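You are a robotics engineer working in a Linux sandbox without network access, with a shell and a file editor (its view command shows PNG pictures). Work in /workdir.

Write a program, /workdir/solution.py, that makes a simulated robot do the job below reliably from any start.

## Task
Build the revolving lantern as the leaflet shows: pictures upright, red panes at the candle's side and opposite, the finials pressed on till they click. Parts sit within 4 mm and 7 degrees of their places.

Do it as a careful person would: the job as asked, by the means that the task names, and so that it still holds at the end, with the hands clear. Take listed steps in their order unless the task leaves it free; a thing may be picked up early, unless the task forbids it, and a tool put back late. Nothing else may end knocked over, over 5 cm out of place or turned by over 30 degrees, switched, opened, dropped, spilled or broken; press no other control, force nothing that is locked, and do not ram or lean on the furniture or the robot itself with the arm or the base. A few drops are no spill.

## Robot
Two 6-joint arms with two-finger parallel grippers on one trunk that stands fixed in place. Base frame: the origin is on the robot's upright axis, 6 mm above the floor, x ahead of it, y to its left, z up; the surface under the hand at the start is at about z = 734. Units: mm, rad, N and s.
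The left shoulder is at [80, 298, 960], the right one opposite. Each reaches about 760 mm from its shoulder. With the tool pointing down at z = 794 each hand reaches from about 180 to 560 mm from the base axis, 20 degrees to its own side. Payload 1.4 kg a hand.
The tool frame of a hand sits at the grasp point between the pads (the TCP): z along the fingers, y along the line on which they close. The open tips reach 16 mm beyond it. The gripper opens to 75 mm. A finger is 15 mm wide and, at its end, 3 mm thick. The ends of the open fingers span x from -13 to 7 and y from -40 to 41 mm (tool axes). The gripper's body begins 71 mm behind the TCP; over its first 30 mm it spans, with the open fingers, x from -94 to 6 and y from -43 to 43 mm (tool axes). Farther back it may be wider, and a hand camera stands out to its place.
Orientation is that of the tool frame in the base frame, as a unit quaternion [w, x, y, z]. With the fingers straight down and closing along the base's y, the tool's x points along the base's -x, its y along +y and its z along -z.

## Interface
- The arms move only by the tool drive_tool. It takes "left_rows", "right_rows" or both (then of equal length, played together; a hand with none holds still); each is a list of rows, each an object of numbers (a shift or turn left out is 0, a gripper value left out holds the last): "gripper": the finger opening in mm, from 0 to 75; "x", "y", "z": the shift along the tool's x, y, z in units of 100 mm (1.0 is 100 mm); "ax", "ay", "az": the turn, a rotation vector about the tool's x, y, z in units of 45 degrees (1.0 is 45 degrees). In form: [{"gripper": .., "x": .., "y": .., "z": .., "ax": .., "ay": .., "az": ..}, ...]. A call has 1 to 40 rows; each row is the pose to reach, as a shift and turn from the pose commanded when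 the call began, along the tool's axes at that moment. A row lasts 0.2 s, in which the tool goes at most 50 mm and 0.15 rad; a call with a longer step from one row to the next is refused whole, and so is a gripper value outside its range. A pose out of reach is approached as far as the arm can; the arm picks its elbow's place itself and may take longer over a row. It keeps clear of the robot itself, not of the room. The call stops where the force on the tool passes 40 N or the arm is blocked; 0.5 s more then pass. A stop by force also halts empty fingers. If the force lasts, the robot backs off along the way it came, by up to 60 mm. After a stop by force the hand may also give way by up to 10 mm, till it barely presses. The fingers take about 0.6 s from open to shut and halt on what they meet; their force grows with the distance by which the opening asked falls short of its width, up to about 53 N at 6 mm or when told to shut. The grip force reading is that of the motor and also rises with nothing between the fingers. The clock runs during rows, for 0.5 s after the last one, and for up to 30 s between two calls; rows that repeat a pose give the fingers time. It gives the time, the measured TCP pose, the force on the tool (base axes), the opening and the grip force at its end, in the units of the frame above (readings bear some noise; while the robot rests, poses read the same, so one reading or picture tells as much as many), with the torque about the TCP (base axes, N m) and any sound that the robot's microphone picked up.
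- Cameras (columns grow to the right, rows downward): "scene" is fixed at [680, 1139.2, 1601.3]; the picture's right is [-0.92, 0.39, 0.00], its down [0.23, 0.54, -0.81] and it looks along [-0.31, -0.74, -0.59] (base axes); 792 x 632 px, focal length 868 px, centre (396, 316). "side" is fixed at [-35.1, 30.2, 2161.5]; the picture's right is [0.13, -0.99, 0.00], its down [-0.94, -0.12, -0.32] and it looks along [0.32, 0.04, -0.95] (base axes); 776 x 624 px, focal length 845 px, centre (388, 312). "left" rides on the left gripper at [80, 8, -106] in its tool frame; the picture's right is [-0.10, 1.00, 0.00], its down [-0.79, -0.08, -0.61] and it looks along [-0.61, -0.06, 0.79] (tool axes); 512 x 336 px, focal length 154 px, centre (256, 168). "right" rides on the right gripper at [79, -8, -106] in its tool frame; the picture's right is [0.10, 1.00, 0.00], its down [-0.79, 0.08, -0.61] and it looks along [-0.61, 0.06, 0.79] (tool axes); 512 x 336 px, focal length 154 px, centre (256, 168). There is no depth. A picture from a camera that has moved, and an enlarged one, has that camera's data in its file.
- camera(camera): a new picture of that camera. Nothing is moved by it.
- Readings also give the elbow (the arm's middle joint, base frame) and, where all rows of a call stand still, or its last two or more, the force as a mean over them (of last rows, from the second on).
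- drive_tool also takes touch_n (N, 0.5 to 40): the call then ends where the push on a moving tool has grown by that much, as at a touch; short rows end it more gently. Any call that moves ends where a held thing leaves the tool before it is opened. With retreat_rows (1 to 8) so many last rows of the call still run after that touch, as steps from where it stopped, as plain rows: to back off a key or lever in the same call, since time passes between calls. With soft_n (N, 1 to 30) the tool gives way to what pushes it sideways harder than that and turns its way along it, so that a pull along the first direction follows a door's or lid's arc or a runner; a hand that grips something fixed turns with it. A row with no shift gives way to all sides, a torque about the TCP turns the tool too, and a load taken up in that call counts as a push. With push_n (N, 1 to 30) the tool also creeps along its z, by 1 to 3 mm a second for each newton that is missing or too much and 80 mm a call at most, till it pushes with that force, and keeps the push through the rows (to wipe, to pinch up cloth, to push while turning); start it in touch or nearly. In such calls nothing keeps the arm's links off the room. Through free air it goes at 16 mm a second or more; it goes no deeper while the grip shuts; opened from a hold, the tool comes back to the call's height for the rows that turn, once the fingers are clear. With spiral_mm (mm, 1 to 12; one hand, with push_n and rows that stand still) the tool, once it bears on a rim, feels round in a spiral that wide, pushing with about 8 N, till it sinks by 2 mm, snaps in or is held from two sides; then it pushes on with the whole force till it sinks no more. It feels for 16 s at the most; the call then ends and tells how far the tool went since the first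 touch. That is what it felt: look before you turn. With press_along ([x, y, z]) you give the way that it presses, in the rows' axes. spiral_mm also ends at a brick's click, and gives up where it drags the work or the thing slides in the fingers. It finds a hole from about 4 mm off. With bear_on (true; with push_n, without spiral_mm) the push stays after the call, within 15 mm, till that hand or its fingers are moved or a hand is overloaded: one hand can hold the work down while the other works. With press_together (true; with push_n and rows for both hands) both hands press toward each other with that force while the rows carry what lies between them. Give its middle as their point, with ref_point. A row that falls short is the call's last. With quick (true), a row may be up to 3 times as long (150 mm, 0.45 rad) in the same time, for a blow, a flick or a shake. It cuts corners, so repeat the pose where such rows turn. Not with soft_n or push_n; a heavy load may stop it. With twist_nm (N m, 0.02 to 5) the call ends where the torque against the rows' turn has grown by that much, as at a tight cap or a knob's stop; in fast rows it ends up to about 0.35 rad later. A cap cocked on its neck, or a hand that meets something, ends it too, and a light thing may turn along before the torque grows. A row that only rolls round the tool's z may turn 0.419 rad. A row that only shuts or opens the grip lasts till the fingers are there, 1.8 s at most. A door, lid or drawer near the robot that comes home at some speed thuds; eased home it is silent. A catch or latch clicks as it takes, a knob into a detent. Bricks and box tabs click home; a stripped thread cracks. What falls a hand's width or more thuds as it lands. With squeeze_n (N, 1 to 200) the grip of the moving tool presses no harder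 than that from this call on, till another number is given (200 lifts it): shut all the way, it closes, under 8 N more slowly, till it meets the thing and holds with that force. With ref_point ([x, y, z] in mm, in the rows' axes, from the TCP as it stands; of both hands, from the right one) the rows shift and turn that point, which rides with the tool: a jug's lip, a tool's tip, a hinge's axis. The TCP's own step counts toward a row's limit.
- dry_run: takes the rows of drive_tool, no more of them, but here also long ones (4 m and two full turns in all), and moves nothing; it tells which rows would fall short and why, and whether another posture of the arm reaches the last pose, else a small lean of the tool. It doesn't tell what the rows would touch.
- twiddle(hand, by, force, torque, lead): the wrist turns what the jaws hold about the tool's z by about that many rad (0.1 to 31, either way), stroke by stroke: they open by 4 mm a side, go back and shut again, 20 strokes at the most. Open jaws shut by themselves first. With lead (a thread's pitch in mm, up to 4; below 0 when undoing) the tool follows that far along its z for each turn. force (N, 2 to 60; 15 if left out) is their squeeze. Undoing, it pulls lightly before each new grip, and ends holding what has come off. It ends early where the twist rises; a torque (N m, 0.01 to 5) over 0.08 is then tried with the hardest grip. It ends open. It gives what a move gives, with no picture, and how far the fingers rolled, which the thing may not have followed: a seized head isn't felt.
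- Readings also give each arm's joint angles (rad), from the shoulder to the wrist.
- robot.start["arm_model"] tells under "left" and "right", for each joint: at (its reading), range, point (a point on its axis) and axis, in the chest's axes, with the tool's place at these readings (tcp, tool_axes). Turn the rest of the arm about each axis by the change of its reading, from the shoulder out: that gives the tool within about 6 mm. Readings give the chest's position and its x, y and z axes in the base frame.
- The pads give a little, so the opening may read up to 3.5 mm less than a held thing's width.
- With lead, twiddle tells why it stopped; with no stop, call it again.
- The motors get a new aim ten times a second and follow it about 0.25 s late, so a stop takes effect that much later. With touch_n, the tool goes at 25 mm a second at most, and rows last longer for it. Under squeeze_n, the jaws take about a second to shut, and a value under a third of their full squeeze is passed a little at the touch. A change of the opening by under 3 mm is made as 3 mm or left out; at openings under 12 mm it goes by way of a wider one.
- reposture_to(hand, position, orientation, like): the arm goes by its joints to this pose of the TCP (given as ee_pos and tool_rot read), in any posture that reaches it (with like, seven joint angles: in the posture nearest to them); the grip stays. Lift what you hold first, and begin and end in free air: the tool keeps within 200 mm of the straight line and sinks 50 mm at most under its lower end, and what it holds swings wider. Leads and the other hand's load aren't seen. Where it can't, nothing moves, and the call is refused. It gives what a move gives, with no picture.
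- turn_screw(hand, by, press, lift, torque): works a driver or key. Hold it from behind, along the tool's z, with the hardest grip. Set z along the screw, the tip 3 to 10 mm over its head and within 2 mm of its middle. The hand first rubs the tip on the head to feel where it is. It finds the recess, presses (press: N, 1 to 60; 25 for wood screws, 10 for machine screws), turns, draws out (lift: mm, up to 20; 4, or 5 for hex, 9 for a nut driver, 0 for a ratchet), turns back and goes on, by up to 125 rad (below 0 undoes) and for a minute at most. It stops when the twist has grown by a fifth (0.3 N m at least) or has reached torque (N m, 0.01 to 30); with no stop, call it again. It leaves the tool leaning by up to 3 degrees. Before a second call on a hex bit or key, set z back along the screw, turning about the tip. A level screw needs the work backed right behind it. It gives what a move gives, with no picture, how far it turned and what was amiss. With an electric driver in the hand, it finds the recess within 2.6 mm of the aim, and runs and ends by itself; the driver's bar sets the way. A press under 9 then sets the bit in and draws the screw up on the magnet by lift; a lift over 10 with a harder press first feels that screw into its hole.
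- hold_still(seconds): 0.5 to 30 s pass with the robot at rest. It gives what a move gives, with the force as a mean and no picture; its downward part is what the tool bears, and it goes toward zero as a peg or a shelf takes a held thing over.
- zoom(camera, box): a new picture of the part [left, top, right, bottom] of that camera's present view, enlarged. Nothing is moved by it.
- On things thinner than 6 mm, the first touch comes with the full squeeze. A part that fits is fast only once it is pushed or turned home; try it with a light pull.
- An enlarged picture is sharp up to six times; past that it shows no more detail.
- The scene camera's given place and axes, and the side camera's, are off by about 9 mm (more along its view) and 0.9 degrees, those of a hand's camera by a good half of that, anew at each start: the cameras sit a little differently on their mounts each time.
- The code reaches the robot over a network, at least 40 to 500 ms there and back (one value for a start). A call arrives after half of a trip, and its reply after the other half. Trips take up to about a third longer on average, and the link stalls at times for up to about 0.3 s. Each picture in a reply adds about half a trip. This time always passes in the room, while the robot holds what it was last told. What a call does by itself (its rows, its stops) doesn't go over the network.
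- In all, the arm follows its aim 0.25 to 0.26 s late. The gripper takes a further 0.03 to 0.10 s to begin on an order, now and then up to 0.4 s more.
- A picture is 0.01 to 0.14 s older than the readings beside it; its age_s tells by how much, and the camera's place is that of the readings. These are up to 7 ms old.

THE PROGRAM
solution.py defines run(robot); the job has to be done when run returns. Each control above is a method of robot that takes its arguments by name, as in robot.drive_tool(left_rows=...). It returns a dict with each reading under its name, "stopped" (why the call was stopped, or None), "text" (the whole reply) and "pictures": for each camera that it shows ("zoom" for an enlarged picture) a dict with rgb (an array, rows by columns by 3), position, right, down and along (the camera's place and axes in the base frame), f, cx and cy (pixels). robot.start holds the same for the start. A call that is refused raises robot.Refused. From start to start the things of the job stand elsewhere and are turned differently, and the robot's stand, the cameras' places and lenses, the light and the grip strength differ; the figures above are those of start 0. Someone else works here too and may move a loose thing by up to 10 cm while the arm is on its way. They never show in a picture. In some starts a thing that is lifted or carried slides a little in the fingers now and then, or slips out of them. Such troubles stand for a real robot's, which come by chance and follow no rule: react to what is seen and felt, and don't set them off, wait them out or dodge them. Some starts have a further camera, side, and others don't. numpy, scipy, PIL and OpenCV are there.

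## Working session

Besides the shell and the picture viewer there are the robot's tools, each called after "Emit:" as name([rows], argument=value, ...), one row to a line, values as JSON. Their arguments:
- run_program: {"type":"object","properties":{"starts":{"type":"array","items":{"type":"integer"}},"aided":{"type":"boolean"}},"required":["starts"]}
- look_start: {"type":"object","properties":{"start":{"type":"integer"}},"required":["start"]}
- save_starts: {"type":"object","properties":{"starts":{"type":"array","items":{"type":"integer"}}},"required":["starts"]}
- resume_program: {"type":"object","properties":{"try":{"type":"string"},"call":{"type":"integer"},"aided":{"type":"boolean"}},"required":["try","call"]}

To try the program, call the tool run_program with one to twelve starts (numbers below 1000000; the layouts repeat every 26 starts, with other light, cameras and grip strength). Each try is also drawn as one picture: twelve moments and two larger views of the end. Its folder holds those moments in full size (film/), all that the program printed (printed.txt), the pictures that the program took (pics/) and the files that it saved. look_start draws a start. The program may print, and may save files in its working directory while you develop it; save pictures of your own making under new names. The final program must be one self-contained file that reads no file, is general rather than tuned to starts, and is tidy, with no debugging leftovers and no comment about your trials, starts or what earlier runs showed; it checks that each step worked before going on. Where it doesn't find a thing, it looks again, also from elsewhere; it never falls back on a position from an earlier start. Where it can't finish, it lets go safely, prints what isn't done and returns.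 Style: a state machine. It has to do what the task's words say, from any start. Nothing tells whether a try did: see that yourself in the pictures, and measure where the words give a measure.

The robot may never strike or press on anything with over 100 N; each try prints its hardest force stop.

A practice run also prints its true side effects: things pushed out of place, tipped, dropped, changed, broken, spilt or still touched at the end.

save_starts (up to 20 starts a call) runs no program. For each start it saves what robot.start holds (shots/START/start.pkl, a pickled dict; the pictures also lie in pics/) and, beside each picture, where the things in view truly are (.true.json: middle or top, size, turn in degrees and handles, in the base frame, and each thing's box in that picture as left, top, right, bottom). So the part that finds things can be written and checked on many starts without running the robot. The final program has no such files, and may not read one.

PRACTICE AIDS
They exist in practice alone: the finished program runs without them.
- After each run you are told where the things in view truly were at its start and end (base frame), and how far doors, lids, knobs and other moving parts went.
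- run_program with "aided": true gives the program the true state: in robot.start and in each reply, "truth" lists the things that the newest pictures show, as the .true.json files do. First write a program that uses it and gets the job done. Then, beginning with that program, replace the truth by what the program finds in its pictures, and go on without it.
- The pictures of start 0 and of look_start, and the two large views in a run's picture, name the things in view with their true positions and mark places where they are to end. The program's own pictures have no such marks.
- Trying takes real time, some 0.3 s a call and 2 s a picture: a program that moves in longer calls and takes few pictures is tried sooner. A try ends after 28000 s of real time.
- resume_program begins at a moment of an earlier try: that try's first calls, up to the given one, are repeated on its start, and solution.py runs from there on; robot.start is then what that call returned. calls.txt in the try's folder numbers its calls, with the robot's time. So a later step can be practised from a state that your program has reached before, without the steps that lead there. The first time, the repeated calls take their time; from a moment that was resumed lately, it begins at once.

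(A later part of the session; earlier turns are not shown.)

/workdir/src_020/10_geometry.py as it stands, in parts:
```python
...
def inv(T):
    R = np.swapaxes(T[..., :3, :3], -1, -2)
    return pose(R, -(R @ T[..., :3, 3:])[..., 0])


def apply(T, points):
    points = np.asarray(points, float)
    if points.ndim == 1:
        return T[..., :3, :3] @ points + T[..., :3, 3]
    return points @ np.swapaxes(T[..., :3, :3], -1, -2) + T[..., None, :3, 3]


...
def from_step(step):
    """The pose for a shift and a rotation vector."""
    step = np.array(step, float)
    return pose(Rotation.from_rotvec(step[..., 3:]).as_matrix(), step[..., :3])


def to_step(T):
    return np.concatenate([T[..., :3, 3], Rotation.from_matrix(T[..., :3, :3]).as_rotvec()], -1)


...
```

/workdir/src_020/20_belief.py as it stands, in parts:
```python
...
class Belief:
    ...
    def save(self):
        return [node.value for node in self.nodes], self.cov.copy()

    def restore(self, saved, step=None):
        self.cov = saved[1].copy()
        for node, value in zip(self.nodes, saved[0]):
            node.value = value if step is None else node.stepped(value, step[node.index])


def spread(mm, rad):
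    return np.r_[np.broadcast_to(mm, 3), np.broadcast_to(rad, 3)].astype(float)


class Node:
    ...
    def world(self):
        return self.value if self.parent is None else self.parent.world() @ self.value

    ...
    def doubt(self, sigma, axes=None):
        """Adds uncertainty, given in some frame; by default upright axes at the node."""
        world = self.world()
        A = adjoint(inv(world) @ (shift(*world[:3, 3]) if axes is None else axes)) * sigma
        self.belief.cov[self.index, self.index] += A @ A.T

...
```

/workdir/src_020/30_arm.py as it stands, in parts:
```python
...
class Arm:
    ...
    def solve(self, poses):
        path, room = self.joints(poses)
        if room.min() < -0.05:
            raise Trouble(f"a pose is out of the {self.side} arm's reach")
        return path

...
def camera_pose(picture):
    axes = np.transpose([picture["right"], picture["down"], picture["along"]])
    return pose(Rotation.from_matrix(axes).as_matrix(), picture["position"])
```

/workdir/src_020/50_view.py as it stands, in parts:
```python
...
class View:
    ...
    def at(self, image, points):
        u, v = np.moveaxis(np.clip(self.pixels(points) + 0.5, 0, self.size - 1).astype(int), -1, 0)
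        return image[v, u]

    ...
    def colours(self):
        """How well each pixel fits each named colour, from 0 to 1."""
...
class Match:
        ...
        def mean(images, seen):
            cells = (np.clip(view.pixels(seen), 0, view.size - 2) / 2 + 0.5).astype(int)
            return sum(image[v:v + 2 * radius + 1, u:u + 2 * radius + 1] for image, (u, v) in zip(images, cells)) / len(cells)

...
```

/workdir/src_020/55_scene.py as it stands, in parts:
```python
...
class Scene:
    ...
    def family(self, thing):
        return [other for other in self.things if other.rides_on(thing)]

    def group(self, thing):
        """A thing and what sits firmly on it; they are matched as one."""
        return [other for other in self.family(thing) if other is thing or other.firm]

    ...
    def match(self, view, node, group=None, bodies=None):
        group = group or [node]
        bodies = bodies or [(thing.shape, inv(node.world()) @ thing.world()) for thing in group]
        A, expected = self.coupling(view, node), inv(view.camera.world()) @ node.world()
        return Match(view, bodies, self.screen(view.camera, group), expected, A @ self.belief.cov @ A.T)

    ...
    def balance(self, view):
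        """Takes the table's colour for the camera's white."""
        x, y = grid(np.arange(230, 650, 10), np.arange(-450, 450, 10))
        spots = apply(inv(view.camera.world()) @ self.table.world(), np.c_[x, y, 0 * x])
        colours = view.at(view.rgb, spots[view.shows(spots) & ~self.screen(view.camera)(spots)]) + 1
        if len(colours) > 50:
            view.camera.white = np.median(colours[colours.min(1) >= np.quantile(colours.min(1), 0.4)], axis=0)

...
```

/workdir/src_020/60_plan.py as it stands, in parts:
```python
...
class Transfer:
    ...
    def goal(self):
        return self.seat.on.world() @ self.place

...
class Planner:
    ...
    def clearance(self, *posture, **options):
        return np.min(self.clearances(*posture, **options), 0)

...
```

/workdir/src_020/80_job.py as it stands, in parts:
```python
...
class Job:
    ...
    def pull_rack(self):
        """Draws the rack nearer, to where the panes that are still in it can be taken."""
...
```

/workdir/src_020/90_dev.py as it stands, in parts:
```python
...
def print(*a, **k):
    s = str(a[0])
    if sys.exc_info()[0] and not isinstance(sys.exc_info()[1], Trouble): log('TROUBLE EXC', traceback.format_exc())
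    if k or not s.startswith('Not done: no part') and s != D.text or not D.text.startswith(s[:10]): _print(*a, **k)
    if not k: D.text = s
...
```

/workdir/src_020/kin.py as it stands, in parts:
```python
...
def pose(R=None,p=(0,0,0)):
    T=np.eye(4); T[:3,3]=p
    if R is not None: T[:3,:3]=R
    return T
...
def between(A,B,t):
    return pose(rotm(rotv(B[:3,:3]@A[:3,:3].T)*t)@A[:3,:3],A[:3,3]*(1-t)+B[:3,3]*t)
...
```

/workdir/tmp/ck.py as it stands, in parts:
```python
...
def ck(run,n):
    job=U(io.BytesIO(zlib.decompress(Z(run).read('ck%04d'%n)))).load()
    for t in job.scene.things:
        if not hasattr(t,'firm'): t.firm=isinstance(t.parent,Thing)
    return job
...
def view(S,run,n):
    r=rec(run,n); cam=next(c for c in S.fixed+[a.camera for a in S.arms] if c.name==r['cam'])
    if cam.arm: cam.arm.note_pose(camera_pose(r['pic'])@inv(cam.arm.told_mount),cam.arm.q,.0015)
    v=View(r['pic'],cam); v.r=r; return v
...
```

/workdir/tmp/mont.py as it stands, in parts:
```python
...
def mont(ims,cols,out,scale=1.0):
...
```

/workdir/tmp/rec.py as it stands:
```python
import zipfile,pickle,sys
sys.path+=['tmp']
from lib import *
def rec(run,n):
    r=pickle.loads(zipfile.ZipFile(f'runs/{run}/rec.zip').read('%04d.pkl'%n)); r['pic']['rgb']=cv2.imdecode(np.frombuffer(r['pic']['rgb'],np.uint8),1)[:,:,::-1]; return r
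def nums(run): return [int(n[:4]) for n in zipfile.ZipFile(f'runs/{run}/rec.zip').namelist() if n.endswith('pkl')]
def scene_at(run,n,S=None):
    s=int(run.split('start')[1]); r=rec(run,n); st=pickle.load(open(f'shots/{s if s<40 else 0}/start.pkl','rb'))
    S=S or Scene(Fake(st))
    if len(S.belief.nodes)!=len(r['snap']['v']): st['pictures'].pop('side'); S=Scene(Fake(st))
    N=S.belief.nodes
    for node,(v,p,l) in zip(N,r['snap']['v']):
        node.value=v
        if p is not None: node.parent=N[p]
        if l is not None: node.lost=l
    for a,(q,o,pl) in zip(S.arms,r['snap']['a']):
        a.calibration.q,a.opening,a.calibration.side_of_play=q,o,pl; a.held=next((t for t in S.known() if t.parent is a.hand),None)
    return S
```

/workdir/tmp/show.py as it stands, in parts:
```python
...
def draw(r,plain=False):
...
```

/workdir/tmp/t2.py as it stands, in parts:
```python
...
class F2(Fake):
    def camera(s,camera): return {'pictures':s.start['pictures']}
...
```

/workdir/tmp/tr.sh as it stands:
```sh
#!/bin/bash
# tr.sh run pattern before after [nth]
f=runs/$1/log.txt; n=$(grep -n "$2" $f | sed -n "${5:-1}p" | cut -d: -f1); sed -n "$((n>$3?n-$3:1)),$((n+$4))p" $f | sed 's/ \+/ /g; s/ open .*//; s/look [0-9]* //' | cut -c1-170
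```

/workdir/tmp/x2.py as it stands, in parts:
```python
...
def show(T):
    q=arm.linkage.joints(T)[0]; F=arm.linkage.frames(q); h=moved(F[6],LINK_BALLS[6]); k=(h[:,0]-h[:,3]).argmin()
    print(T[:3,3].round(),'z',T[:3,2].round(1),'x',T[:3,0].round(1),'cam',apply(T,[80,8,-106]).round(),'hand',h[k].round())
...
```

```bash
cd /workdir && bash tmp/tr.sh 020_start24 "no longer in its place: base" 22 0 | head -15; echo ...; bash tmp/tr.sh 020_start24 "no longer in its place: pane rack" 0 40 | grep -v "stroke"; python3 tmp/show.py 020_start24 3 398 399 422 453 454 457
```

```text
378 seen [5.0 2.4 29.0|1 -17 2]
379 stroke [-1.8 0.0 3.4|1 7 -2] F [-0.6 -0.1 0.3]
380 line [0.6 -1.5 -0.0|-4 -0 4] F [-3.5 1.7 0.9]
382 grip 44 [0.4 -2.3 0.4|-4 0 2] F [-1.7 0.9 0.3]
383 line [-0.0 -0.0 -0.0|-0 0 0] F [ 1.5 -0.9 -0.7]
384 l fram:98/4/2.7
384 seen [0.3 -1.8 0.0|-0 -0 1]
384 == FIT_PANE t=614 cpu=110
384 == PULL_RACK t=614 cpu=110
386 GRASP pane rack left [584.8 173. 748.5] lean 25 cost 2.9
387 glide l 3 [529. 172. 796.] off 20
388 l rack:92/2/2.3
389 stroke [-0.7 1.1 12.7|6 4 6] F [ 0.9 -0.8 0.8]
390 stroke [-2.4 -0.8 1.3|-1 10 2] F [-1.3 -0.7 0.4]
391 stroke [0.3 -0.8 -0.0|-0 -3 -7] F [ 1.3 -0.5 0. ]
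...
457 TROUBLE no longer in its place: pane rack
457 == RECOVER t=731 cpu=124
458 grip 0 F [-1. 0.3 -2.2]
458 == SEARCH t=732 cpu=124
458 == INSPECT t=732 cpu=124
459 glide r 1 [269. -9. 994.] off 9
460 == CARRY t=735 cpu=125
461 glide r 1 [ 388. -68. 1030.] off 10
464 glide l 2 [ 312. 126. 1031.] off 13
464 INSERT pane side 2 [315.8 130. 753.5] lean 39 q [-0.85 -0.04 1.45 1.49 -0.68 -1.32]
466 r base:77/1/0.8* pane:75/0/2.0*
466 l base:48/1/1.0* pane:97/1/0.6*
466 seen [0.4 -6.4 165.5|-16 -1 2]
469 r base:66/2/1.8* pane:74/0/2.0*
469 l base:52/1/2.7* pane:93/4/1.6*
469 seen [2.0 -3.5 157.5|-4 -17 -1]
472 r base:61/1/6.2* pane:76/3/3.0*
472 l !base:41/3/6.1* pane:95/0/1.1*
472 seen [2.7 0.3 154.4|-4 -31 17]
475 r base:50/4/0.7* pane:75/3/1.7*
475 l !base:36/2/3.5* pane:96/0/1.2*
475 seen [6.2 3.1 154.7|-5 -33 3]
478 r base:57/1/3.5* pane:76/5/1.8*
478 l base:47/3/4.7* pane:97/0/0.5*
478 seen [5.1 2.6 155.6|-1 -9 2]
481 r base:58/1/3.0* pane:74/4/2.0*
481 l base:50/1/2.4* pane:94/0/1.5*
481 seen [2.7 2.5 155.3|-3 -22 1]
484 r base:62/0/3.0* pane:76/1/5.7*
484 l base:43/3/7.0* pane:98/0/0.5*
484 seen [-3.3 -1.3 154.6|-1 -1 18]
487 r base:55/1/4.0* pane:76/0/1.1*
487 l base:46/4/6.7* pane:97/0/1.5*
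487 TROUBLE the base is not where it wasTraceback (most recent call last):
  File "/workdir/tmp/show.py", line 19, in <module>
    a=sys.argv[1:]; mont([draw(rec(a[0],abs(int(n))),n[0]=='-') for n in a[2:]],int(a[1]),'tmp/a.png')
                               ~~~^^^^^^^^^^^^^^^^^^
  File "/workdir/tmp/rec.py", line 5, in rec
    r=pickle.loads(zipfile.ZipFile(f'runs/{run}/rec.zip').read('%04d.pkl'%n)); r['pic']['rgb']=cv2.imdecode(np.frombuffer(r['pic']['rgb'],np.uint8),1)[:,:,::-1]; return r
                   ~~~~~~~~~~~~~~~~~~~~~~~~~~~~~~~~~~~~~~~~~~~^^^^^^^^^^^^^^
    with self.open(name, "r", pwd) as fp:
         ~~~~~~~~~^^^^^^^^^^^^^^^^
    zinfo = self.getinfo(name)
    raise KeyError(
        'There is no item named %r in the archive' % name)
KeyError: "There is no item named '0454.pkl' in the archive"
```

View /workdir/tmp/a.png

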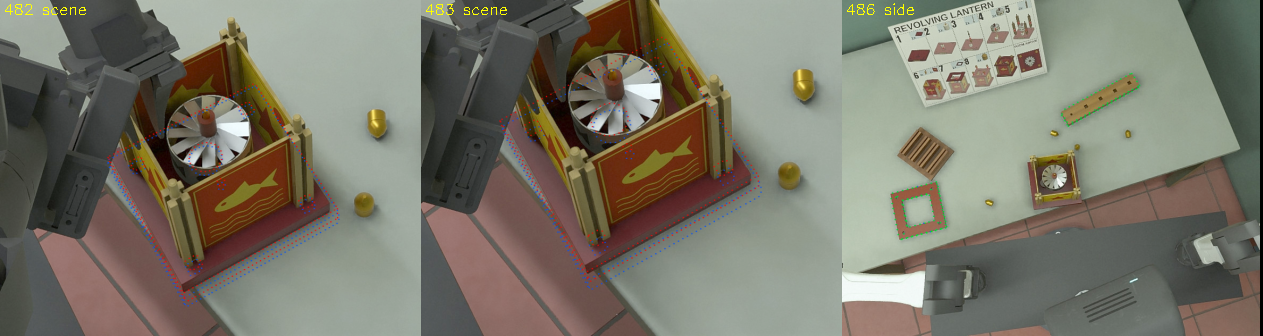

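```bash
cd /workdir && python3 - <<'E'
s=open('tmp/show.py').read()
s=s.replace("    a=sys.argv[1:]; mont([draw(rec(a[0],abs(int(n))),n[0]=='-') for n in a[2:]]","    a=sys.argv[1:]; have=sorted(int(x[:4]) for x in zipfile.ZipFile(f'runs/{a[0]}/rec.zip').namelist() if x[0]!='c'); mont([draw(rec(a[0],next(h for h in have if h>=abs(int(n)))),n[0]=='-') for n in a[2:]]")
open('tmp/show.py','w').write(s)
E
python3 tmp/show.py 020_start24 3 -385 -399 -422 -453 -457 -465;  bash tmp/tr.sh 020_start24 "GRASP top frame" 0 14 | grep -v stroke
```

```text
366 GRASP top frame left [411.8 225.4 738. ] lean 30 cost 4.5
367 glide l 2 [416. 282. 796.] off 6
368 l fram:99/0/0.3
372 grip 0 F [-0.4 -0.3 2.4]
373 line F [-0.1 -1.3 -1.9]
374 l fram:97/0/1.0
374 == CARRY t=598 cpu=107
377 glide l 3 [591. 43. 779.] off 15
377 INSERT top frame a free spot [556. -8. 733.] lean 31 q [-0.46 1.07 0.81 0.66 0.01 0.03]
378 l fram:97/0/0.0
378 seen [5.0 2.4 29.0|1 -17 2]
```

View /workdir/tmp/a.png

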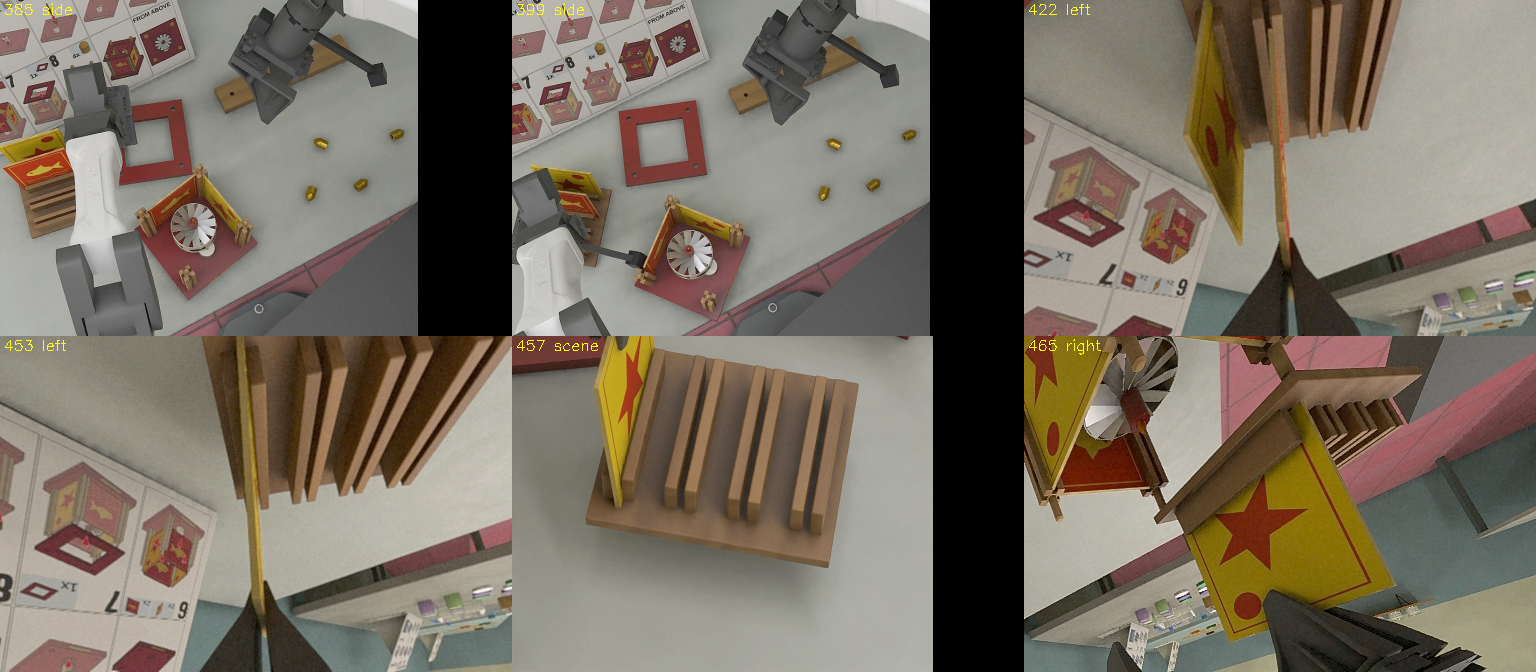

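```bash
cd /workdir && cat > tmp/w3.py <<'E'
exec(open('tmp/ck.py').read())
np.set_printoptions(precision=2,suppress=True,linewidth=180)
job=ck('020_start24',384); S=job.scene
job.slide_rack=lambda plan,home: plan
plan=job.pull_rack(); arm=plan.arm
way=between(plan.thing.world() @ plan.entry @ inv(plan.grip), plan.goal(), np.linspace(0, 1, 8))
print(plan.cost,plan.goal()[:3,3], job.planner.clearance(arm,arm.solve(way@plan.grip),20,(plan.thing,inv(plan.grip))))
job=ck('020_start22',483); S=job.scene
for c in S.fixed: print(c.name,np.sqrt(np.diag(S.belief.cov))[c.index]*[1,1,1,1e3,1e3,1e3])
for n in 486,487:
  v=view(S,'020_start22',n); S.balance(v); v=view(S,'020_start22',n); B=inv(v.camera.world())
  for part in S.family(S.base):
    for c,p in part.shape.probes: print(part.name[:4],c,'%.2f'%v.at(v.colours[c],apply(B@part.world(),p)).mean(),end=' | ')
  print()
E
OMP_NUM_THREADS=1 python3 tmp/w3.py; sed -n 1,110p src/50_view.py
```

```text
2.9275002323164068 [530.13 208.14 732.88] [ 14.81  14.81   2.82 -12.78 -16.94  -2.15  14.8   14.8 ]
side [3.1  3.49 2.07 2.29 2.04 3.01]
scene [5.62 5.81 4.83 5.18 5.09 4.61]
base red 0.66 | base red 0.12 | vane red 0.81 | vane grey 0.79 | vane patterned 1.00 | cand warm 0.74 | cand grey 0.78 | spin warm 0.18 | post warm 1.00 | post warm 1.00 | post warm 1.00 | post warm 1.00 | pane vivid 0.97 | pane vivid 1.00 | pane vivid 0.81 | pane vivid 0.98 | 
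base red 0.63 | base red 0.40 | vane red 1.00 | vane grey 0.50 | vane patterned 1.00 | cand warm 0.00 | cand grey 1.00 | spin warm 0.27 | post warm 1.00 | post warm 1.00 | post warm 0.96 | post warm 1.00 | pane vivid 1.00 | pane vivid 0.99 | pane vivid 0.81 | pane vivid 0.96 | 


# ---------------------------------------------------------------- pictures

LEAST_DOUBT = np.diag(spread(0.02, 1e-4) ** 2)


def ramp(value, low, high):
    return np.clip((value - low) / (high - low), 0, 1)


def say(rates):
    """Weights for edge points, such that the few that alone pin down some motion aren't outvoted."""
    leverage = ((rates @ np.linalg.inv(rates.T @ rates + np.diag(spread(1, 0.02) ** -2))) * rates).sum(1)
    return leverage / leverage.sum()


class View:
    """One picture. Points are given in the camera's axes."""

    def __init__(self, picture, camera):
        self.camera, self.rgb, self.f = camera, picture["rgb"].astype(np.float32), picture["f"]
        self.centre = np.array([picture["cx"], picture["cy"]]) - 0.5
        self.size = np.array(self.rgb.shape[1::-1])
        self.light = cv2.GaussianBlur((self.rgb / 255) ** 2.2, (0, 0), 0.7)

    def pixels(self, points):
        return points[..., :2] / np.maximum(points[..., 2:], 1) * self.f + self.centre

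    def shows(self, points):
        pixels = self.pixels(points)
        return (points[..., 2] > 15) & (pixels > 2).all(-1) & (pixels < self.size - 3).all(-1)

    def at(self, image, points):
        u, v = np.moveaxis(np.clip(self.pixels(points) + 0.5, 0, self.size - 1).astype(int), -1, 0)
        return image[v, u]

    def colours(self):
        """How well each pixel fits each named colour, from 0 to 1."""
        even = cv2.GaussianBlur(self.rgb, (0, 0), 0.6) / self.camera.white.astype(np.float32)
        hue, chroma, value = np.moveaxis(cv2.cvtColor(even, cv2.COLOR_RGB2HSV), -1, 0)
        hue, chroma = wrap(hue, 360), chroma * value / (value + 0.04)
        tinted = ramp(chroma, 0.12, 0.26) * ramp(hue, -60, -45) * ramp(hue, 75, 62)
        contrast = cv2.morphologyEx(value, cv2.MORPH_GRADIENT, np.ones((int(self.f / 70) + 3,) * 2))
        return {"red": tinted * ramp(hue, 30, 18), "warm": tinted * ramp(hue, 8, 22), "wood": tinted * ramp(hue, -5, 8),
                "vivid": tinted * ramp(chroma, 0.25, 0.45), "grey": ramp(chroma, 0.3, 0.15),
                "patterned": ramp(contrast, 0.05, 0.2), "tinted": tinted}

    def lines(self):
        """At half size, for eight directions: how clearly an edge with that normal runs near by."""
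        small = cv2.pyrDown(self.rgb)
        gx, gy = (cv2.Sobel(small, -1, *order) / 8 for order in ((1, 0), (0, 1)))
        xx, xy, yy = (gx * gx).sum(2), (gx * gy).sum(2), (gy * gy).sum(2)
        maps = []
        for angle in np.arange(8) * PI / 4:
            facing = np.maximum((xx - yy) * np.cos(angle) + 2 * xy * np.sin(angle), 0) / (xx + yy + 8)
            edge = cv2.dilate((facing ** 2).astype(np.float32), np.ones((2, 2)))
            maps.append(cv2.GaussianBlur(edge, (0, 0), 1.0) - 0.7 * cv2.blur(edge, (25, 25)))
        return maps

    def normals(self, points, ways):
        along = unit(self.pixels(points + 0.1 * ways) - self.pixels(points))
        return along[:, ::-1] * [-1, 1]

    def crossings(self, pixels, normals, reach):
        """Where edges cross the normals, within reach pixels, and their strengths."""
        offsets = np.arange(-reach - 2, reach + 3.0)
        places = pixels[:, None] + offsets[:, None] * normals[:, None]
        aside = (normals[:, ::-1] * [-1.5, 1.5])[:, None]
        light = sum(cv2.remap(self.light, (places + k * aside).astype(np.float32), None, cv2.INTER_LINEAR,
                              borderMode=cv2.BORDER_REPLICATE) for k in (-1, 0, 1)) / 3
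        slope = norm(light[:, 2:] - light[:, :-2])
        before, peak, after = slope[:, :-2], slope[:, 1:-1], slope[:, 2:]
        grey = light ** (1 / 2.2) * 255
        strength = norm(grey[:, 3:-1] - grey[:, 1:-3]) / 2
        fine = np.clip((before - after) / 2 / np.minimum(before - 2 * peak + after, -1e-6), -0.5, 0.5)
        return offsets[2:-2] + fine, np.where((peak >= before) & (peak > after) & (strength > self.grain), strength, 0)

    def grain(self):
        grey = self.light[::4] ** (1 / 2.2) * 255
        return 0.6 + 1.6 * np.quantile(norm(grey[:, 2:] - grey[:, :-2]) / 2, 0.4)


class Camera(Node):
    """A camera on a hand, or a fixed one."""

    def __init__(self, robot, belief, name, arm=None):
        self.robot, self.name, self.arm = robot, name, arm
        picture = robot.start["pictures"][name]
        if arm:
            super().__init__(belief, arm.hand, arm.told_mount, spread([3.5, 3.5, 7], 0.006))
        else:
            super().__init__(belief, None, camera_pose(picture), spread([7, 7, 14], 0.012))
        self.whole = View(picture, self)
        self.white = np.ones(3)

    def take(self, box=None):
        """A new picture, enlarged to the box if one is given."""
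        if box is None:
            picture = self.robot.camera(camera=self.name)["pictures"][self.name]
        else:
            picture = self.robot.zoom(camera=self.name, box=box)["pictures"]["zoom"]
        if self.arm:
            self.arm.note_pose(camera_pose(picture) @ inv(self.arm.told_mount), self.arm.q, 0.0015)
        return View(picture, self)

    def take_of(self, places, margin):
```

```bash
cd /workdir && sed -n 110,237p src/50_view.py; cat src/20_belief.py; python3 - <<'E'
import sys; sys.path+=['tmp']
from rec import *
for n in 481,482,483:
    r=rec('020_start22',n); print(n,r['cam'],[(e['name'],round(e['sup'],2),e['count'],round(e['sur'])) for e in r['m']])
E
```

```text
    def take_of(self, places, margin):
        """A picture that holds the places (base frame), with margin mm around them."""
        points, size = apply(inv(self.world()), places), self.whole.size
        pixels = np.clip(self.whole.pixels(points), 0, size)
        pad = margin * self.whole.f / np.maximum(points[:, 2:], 40)
        low, high = np.maximum((pixels - pad).min(0), 0), np.minimum((pixels + pad).max(0), size)
        half = size * np.clip(((high - low) / size).max(), 1 / 6, 1) / 2
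        middle = np.clip((low + high) / 2, half, size - half)
        return self.take([int(round(x)) for x in np.r_[middle - half, middle + half]])


class Match:
    """The pose at which rigidly joined shapes best fit a picture, near an expected pose.

    bodies are (shape, pose) pairs in the group's own axes; screen tells which points (camera axes)
    other things hide; cov is the covariance of the expected pose, as a step in its own axes.
    """

    def __init__(self, view, bodies, screen, expected, cov):
        self.view, self.bodies, self.screen, self.expected = view, bodies, screen, expected
        self.cov = cov + LEAST_DOUBT
        self.pose, self.support, self.surprise, self.information = expected, 0.0, 0.0, np.zeros((6, 6))
        points, ways = self.outline(expected)
        self.count = len(points)
        if self.count >= 12:
            fits = [self.refine(*start) for start in self.starts(points, ways)]
            self.support, self.surprise, self.pose, self.information = max(fits, key=lambda f: f[0] - f[1] / 300)

    def outline(self, T):
        """Visible edge points, some pixels apart, and their directions."""
        view, eye, points, ways = self.view, inv(T)[:3, 3], [], []
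        for shape, X in self.bodies:
            stride = max(1, int(2.5 * apply(T @ X, shape.middle)[2] / view.f / Shape.STEP))
            p, w = (part[::stride] for part in shape.edges(apply(inv(X), eye)))
            points.append(apply(X, p))
            ways.append(w @ X[:3, :3].T)
        points, ways = np.vstack(points), np.vstack(ways)
        seen = apply(T, points)
        steps = norm(view.pixels(seen + ways @ T[:3, :3].T) - view.pixels(seen)) * seen[:, 2] / view.f
        kept = view.shows(seen) & (np.diff(np.cumsum(np.clip(steps, 0, 2)) // 2, prepend=0) > 0)
        for shape, X in self.bodies:
            kept[kept] = ~shape.hides(apply(inv(X), eye), apply(inv(X), points[kept]), -0.12)
        unscreened = kept.sum()
        kept[kept] = ~self.screen(seen[kept])
        self.share = kept.sum() / max(unscreened, 1)
        return points[kept], ways[kept]

    def probes(self, T):
        """The visible colour probes, as (colour, points) pairs."""
        for shape, X in self.bodies:
            for colour, points in shape.probes:
                seen = apply(T @ X, points)
                kept = self.view.shows(seen) & ~self.screen(seen)
                if kept.sum() >= 2:
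                    yield colour, apply(X, points[kept])

    def colour(self):
        """How well the colours agree at the found pose."""
        return np.mean([self.view.at(self.view.colours[colour], apply(self.pose, points)).mean()
                        for colour, points in self.probes(self.pose)] or [1.0])

    def rates(self, T, points, directions):
        """Pixels that the points move in the picture's directions, for each part of a step."""
        seen = apply(T, points)
        rows = np.c_[directions, -(directions * seen[:, :2]).sum(1) / seen[:, 2]] * self.view.f / seen[:, 2:] @ T[:3, :3]
        return np.c_[rows, np.cross(points, rows)]

    def starts(self, points, ways):
        """Poses to refine: likely ones, each slid over the picture to where it fits best."""
        view, T, cov = self.view, self.expected, self.cov
        J = self.rates(T, points, view.normals(apply(T, points), ways @ T[:3, :3].T))
        doubt = np.sqrt(((J @ cov) * J).sum(1).mean())
        if doubt < 2.5:
            return [(T, 2 + 2.5 * doubt)]
        middle = points.mean(0)
        sliding = self.rates(T, np.array([middle, middle]), np.eye(2))
        slide_cov = sliding @ cov @ sliding.T + np.eye(2)
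        gain = cov @ sliding.T @ np.linalg.inv(slide_cov)
        steps = np.random.default_rng(0).normal(size=(30, 6)) @ np.linalg.cholesky(cov).T
        steps = np.vstack([np.zeros(6), 1.2 * (steps - steps @ (gain @ sliding).T)])
        rest = np.sqrt(np.mean((steps @ J.T) ** 2))
        radius = int(min(2 * np.sqrt(np.trace(slide_cov)) + 2, 90))
        slides = np.stack(np.meshgrid(*[2.0 * np.arange(-radius, radius + 1)] * 2), -1)
        unlikely = ((slides @ np.linalg.inv(slide_cov)) * slides).sum(-1) / 250
        few, probes, found = np.searchsorted(np.cumsum(say(J)), np.arange(0.002, 1, 0.005)), list(self.probes(T)), []
        lines = [np.pad(image, radius) for image in view.lines]
        colours = {name: np.pad(view.colours[name][::2, ::2], radius, mode="edge") for name, _ in probes}

        def mean(images, seen):
            cells = (np.clip(view.pixels(seen), 0, view.size - 2) / 2 + 0.5).astype(int)
            return sum(image[v:v + 2 * radius + 1, u:u + 2 * radius + 1] for image, (u, v) in zip(images, cells)) / len(cells)

        for step in steps[:int(1 + rest ** 2 / 2)]:
            X = T @ from_step(step)
            seen = apply(X, points[few])
            normals = view.normals(seen, ways[few] @ X[:3, :3].T)
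            score = mean([lines[round(np.arctan2(y, x) * 8 / PI) % 8] for x, y in normals], seen) - unlikely
            score += sum(mean(itertools.repeat(colours[name]), apply(X, p)) for name, p in probes) * 0.3 / max(1, len(probes))
            wanted = view.pixels(apply(X, middle)) + slides.reshape(-1, 2)[score.argmax()]
            for _ in range(3):
                step = step + gain @ (wanted - view.pixels(apply(T @ from_step(step), middle)))
            found.append((score.max(), T @ from_step(step)))
        return [(X, np.clip(4 + rest, 5, 12)) for _, X in sorted(found, key=lambda f: -f[0])[:3]]

    def refine(self, T, reach):
        """Draws the outline onto the nearest edges: (support, surprise, pose, information)."""
        view, prior = self.view, np.linalg.inv(self.cov)
        for turn_number, reach in enumerate([*np.geomspace(reach, 2.5, int(2 + reach / 2.5)), 2.5]):
            if turn_number % 2 == 0:
                points, ways = self.outline(T)
            if len(points) < 12:
                return 0.0, 0.0, T, np.zeros((6, 6))
            seen = apply(T, points)
            normals = view.normals(seen, ways @ T[:3, :3].T)
            offsets, strengths = view.crossings(view.pixels(seen), normals, int(reach))
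            J, gone, step = self.rates(T, points, normals), to_step(inv(self.expected) @ T), np.zeros(6)
            for width in reach * np.array([0.7, 0.5, 0.35]):
                votes = strengths / (strengths + 5) * np.exp(-0.5 * ((offsets - (J @ step)[:, None]) / width) ** 2)
                best = np.arange(len(points)), votes.argmax(1)
                variance = (width ** 2 / 3 + (0.1 * view.f / seen[:, 2]) ** 2) * (2 + len(points) / 30)
                weighted = J.T * votes[best] / variance
                information = weighted @ J
                step = np.linalg.solve(information + prior, weighted @ offsets[best] - prior @ gone)
            T = T @ from_step(step)
        slack = 0.8 + 0.2 * view.f / seen[:, 2:]
        hits = np.where(np.abs(offsets - (J @ step)[:, None]) < slack, ramp(strengths, 0, 2.5 * view.grain), 0).max(1)
        gone = to_step(inv(self.expected) @ T)
        return hits @ say(J) * min(1, len(hits) / (0.6 * self.count)), gone @ prior @ gone, T, information


# ---------------------------------------------------------------- what is believed

class Belief:
    """The joint covariance of the errors of all nodes."""

    def __init__(self):
        self.nodes = []
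        self.cov = np.zeros((0, 0))

    def add(self, node, sigma):
        n = len(self.cov)
        self.nodes.append(node)
        self.cov = np.pad(self.cov, (0, len(sigma)))
        self.cov[n:, n:] = np.diag(np.square(sigma))
        return slice(n, n + len(sigma))

    def save(self):
        return [node.value for node in self.nodes], self.cov.copy()

    def restore(self, saved, step=None):
        self.cov = saved[1].copy()
        for node, value in zip(self.nodes, saved[0]):
            node.value = value if step is None else node.stepped(value, step[node.index])


def spread(mm, rad):
    return np.r_[np.broadcast_to(mm, 3), np.broadcast_to(rad, 3)].astype(float)


class Node:
    """A frame whose pose on its parent is uncertain."""

    def __init__(self, belief, parent, value, sigma):
        self.belief, self.parent, self.value = belief, parent, value
        self.index = belief.add(self, sigma)

    @staticmethod
    def stepped(value, step):
        return value @ from_step(step)

    def world(self):
        return self.value if self.parent is None else self.parent.world() @ self.value

    def motion(self):
        """How each error in the belief moves this frame, as small steps in the base frame."""
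        M = np.zeros((6, len(self.belief.cov))) if self.parent is None else self.parent.motion()
        M[:, self.index] = adjoint(self.world())
        return M

    def put(self, parent, world, sigma, axes=None):
        """Forgets what was known and sets the frame on a parent."""
        self.parent, self.value = parent, inv(parent.world()) @ world
        self.belief.cov[self.index] = self.belief.cov[:, self.index] = 0
        self.doubt(sigma, axes)

    def doubt(self, sigma, axes=None):
        """Adds uncertainty, given in some frame; by default upright axes at the node."""
        world = self.world()
        A = adjoint(inv(world) @ (shift(*world[:3, 3]) if axes is None else axes)) * sigma
        self.belief.cov[self.index, self.index] += A @ A.T

    def fade(self, keep, sigma):
        """Lets a passing error about zero partly give way to a new one."""
        self.value = from_step(to_step(self.value) * keep)
        self.belief.cov[self.index] *= keep
        self.belief.cov[:, self.index] *= keep
        self.belief.cov[self.index, self.index] += np.diag(sigma ** 2) * (1 - keep ** 2)
481 side [('base', np.float64(0.89), 98, 1), ('top frame', np.float64(0.84), 302, 1), ('post rack', np.float64(0.96), 190, 3), ('pane rack', np.float64(0.95), 560, 2), ('finial', np.float64(0.83), 26, 5), ('finial', np.float64(0.94), 20, 0), ('finial', np.float64(0.89), 16, 0)]
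482 scene [('base', np.float64(0.44), 1656, 10)]
483 scene [('base', np.float64(0.45), 2499, 2)]
```

```bash
cd /workdir && cat > tmp/w3.py <<'E'
exec(open('tmp/ck.py').read())
np.set_printoptions(precision=2,suppress=True,linewidth=180)
job=ck('020_start22',480); S=job.scene
v=view(S,'020_start22',483); cam=v.camera; b=S.belief.save(); rng=np.random.default_rng(0)
print(to_step(inv(camera_pose(v.r['pic']))@cam.world())*[1,1,1,1e3,1e3,1e3])
for k in range(8):
    S.belief.restore(b); cam.value=cam.value@from_step(rng.normal(size=6)*spread([5,5,15],.001)*(k>0)); cam.doubt(spread(4,.004)*(k>0))
    m=S.match(v,S.base,S.group(S.base)); C=S.base.world()@inv(m.pose); print('%.2f %.0f'%(m.support,m.surprise),to_step(inv(camera_pose(v.r['pic']))@C)*[1,1,1,1e3,1e3,1e3],m.pose[:3,3])
for n in range(5,40):
    try: r=rec('020_start22',n)
    except KeyError: continue
    if r['cam']=='scene': print(n,[(e['name'],round(float(e['sup']),2),e['count'],round(e['sur']),e['ok']) for e in r['m']][:6])
E
OMP_NUM_THREADS=1 python3 tmp/w3.py
```

```text
[ 7.69  3.02 20.75  8.83 -0.02  9.92]
0.48 16 [10.31 20.35 19.92 21.23 -2.43 13.23] [-106.92  125.92 1038.84]
0.49 1 [ 7.81 10.97  9.9  11.93  2.11 11.41] [-109.31  125.55 1049.37]
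0.70 19 [ -2.43  -5.53 -15.65  -2.5   16.01   4.93] [-114.81  126.12 1075.18]
0.49 0 [ 8.52 11.46 17.58 11.51  0.22 11.95] [-107.98  124.58 1041.95]
0.56 3 [ 9.2  -1.01  0.39  0.59  3.34 11.75] [-111.92  125.68 1060.08]
0.48 3 [ 7.22 10.36 19.09 10.1   1.29 11.5 ] [-107.85  124.14 1040.49]
0.48 4 [ 8.69 13.71 30.82 12.55 -2.21 11.99] [-105.67  123.24 1028.88]
0.48 4 [ 9.37 14.87 27.92 14.05 -2.51 12.23] [-106.01  123.7  1031.64]
17 [('base', 0.7, 159, 5, True), ('top frame', 0.71, 192, 22, True), ('post rack', 0.34, 598, 3, False)]
20 [('base', 0.71, 434, 2, False), ('finial', 0.62, 99, 52, False)]
35 [('base', 0.53, 248, 1, False), ('finial', 0.4, 50, 21, False)]
36 [('finial', 0.69, 101, 7, False)]
```

```bash
cd /workdir && sed -n 2,22p runs/020_start19/log.txt | grep identify | cut -c1-90; python3 tmp/show.py 020_start19 3 -5 10 21; bash tmp/tr.sh 020_start6 "no finial can be brought" 0 40 | grep "GRASP\|identify\|INSERT"
```

```text
6   identify side base:96/21/31.0* [492.2 114.6 743.7]
7   identify side fram:99/6/4.2* [453.5 388.9 740. ]
8   identify side leaf:66/8/36.1* [706.2 -86.5 859.5]
9   identify side !rack:38/10/55.3* [ 478.1 -330.6  744.6]
10   identify side !rack:35/11/53.2* [ 465.6 -255.5  744.6]
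11   identify side !rack:50/2/21.9* [ 490.6 -393.2  744.6]
12   identify side rack:98/4/12.3* [660.6 338.7 750. ]
13   identify side whee:79/1/8.8 [322.5  88.1 767.7]
14   identify side fini:88/0/0.9* [ 302.8 -114.3  744.6]
15   identify side fini:94/0/5.2* [339.8 -49.7 744.6]
16   identify side !fini:61/1/3.2* [ 224.7 -112.5  744.6]
17   identify side !fini:58/2/15.5* [ 224.8 -128.6  744.6]
18   identify side !fini:63/3/28.5* [ 492.4 -424.5  744.6]
19   identify side !fini:56/3/8.6* [ 223.1 -109.5  744.6]
20   identify side !fini:55/8/24.7* [ 224.5 -129.1  744.6]
21   identify side !fini:62/3/28.5* [ 492.4 -424.5  744.6]
22   identify side !cand:27/1/9.2* [ 235.7 -106.5  749.2]
23   identify side !cand:44/3/22.0* [230.  -98.  749.2]
24   identify side !cand:39/2/15.8* [224.5 -88.  749.2]
649 identify side fini:97/6/5.3* [ 197.5 -300.3 746.3]
654 identify side fini:97/8/5.5* [ 197.5 -300.5 746.3]
659 identify side fini:97/6/4.9* [ 197.5 -300.6 746.2]
664 identify side fini:97/0/0.5* [ 197.5 -300.7 746.1]
667 GRASP finial right [ 197.5 -300.7 746.1] lean -14 cost 14.2
669 identify right fini:96/7/6.9* [ 197.5 -300.3 746.2]
```

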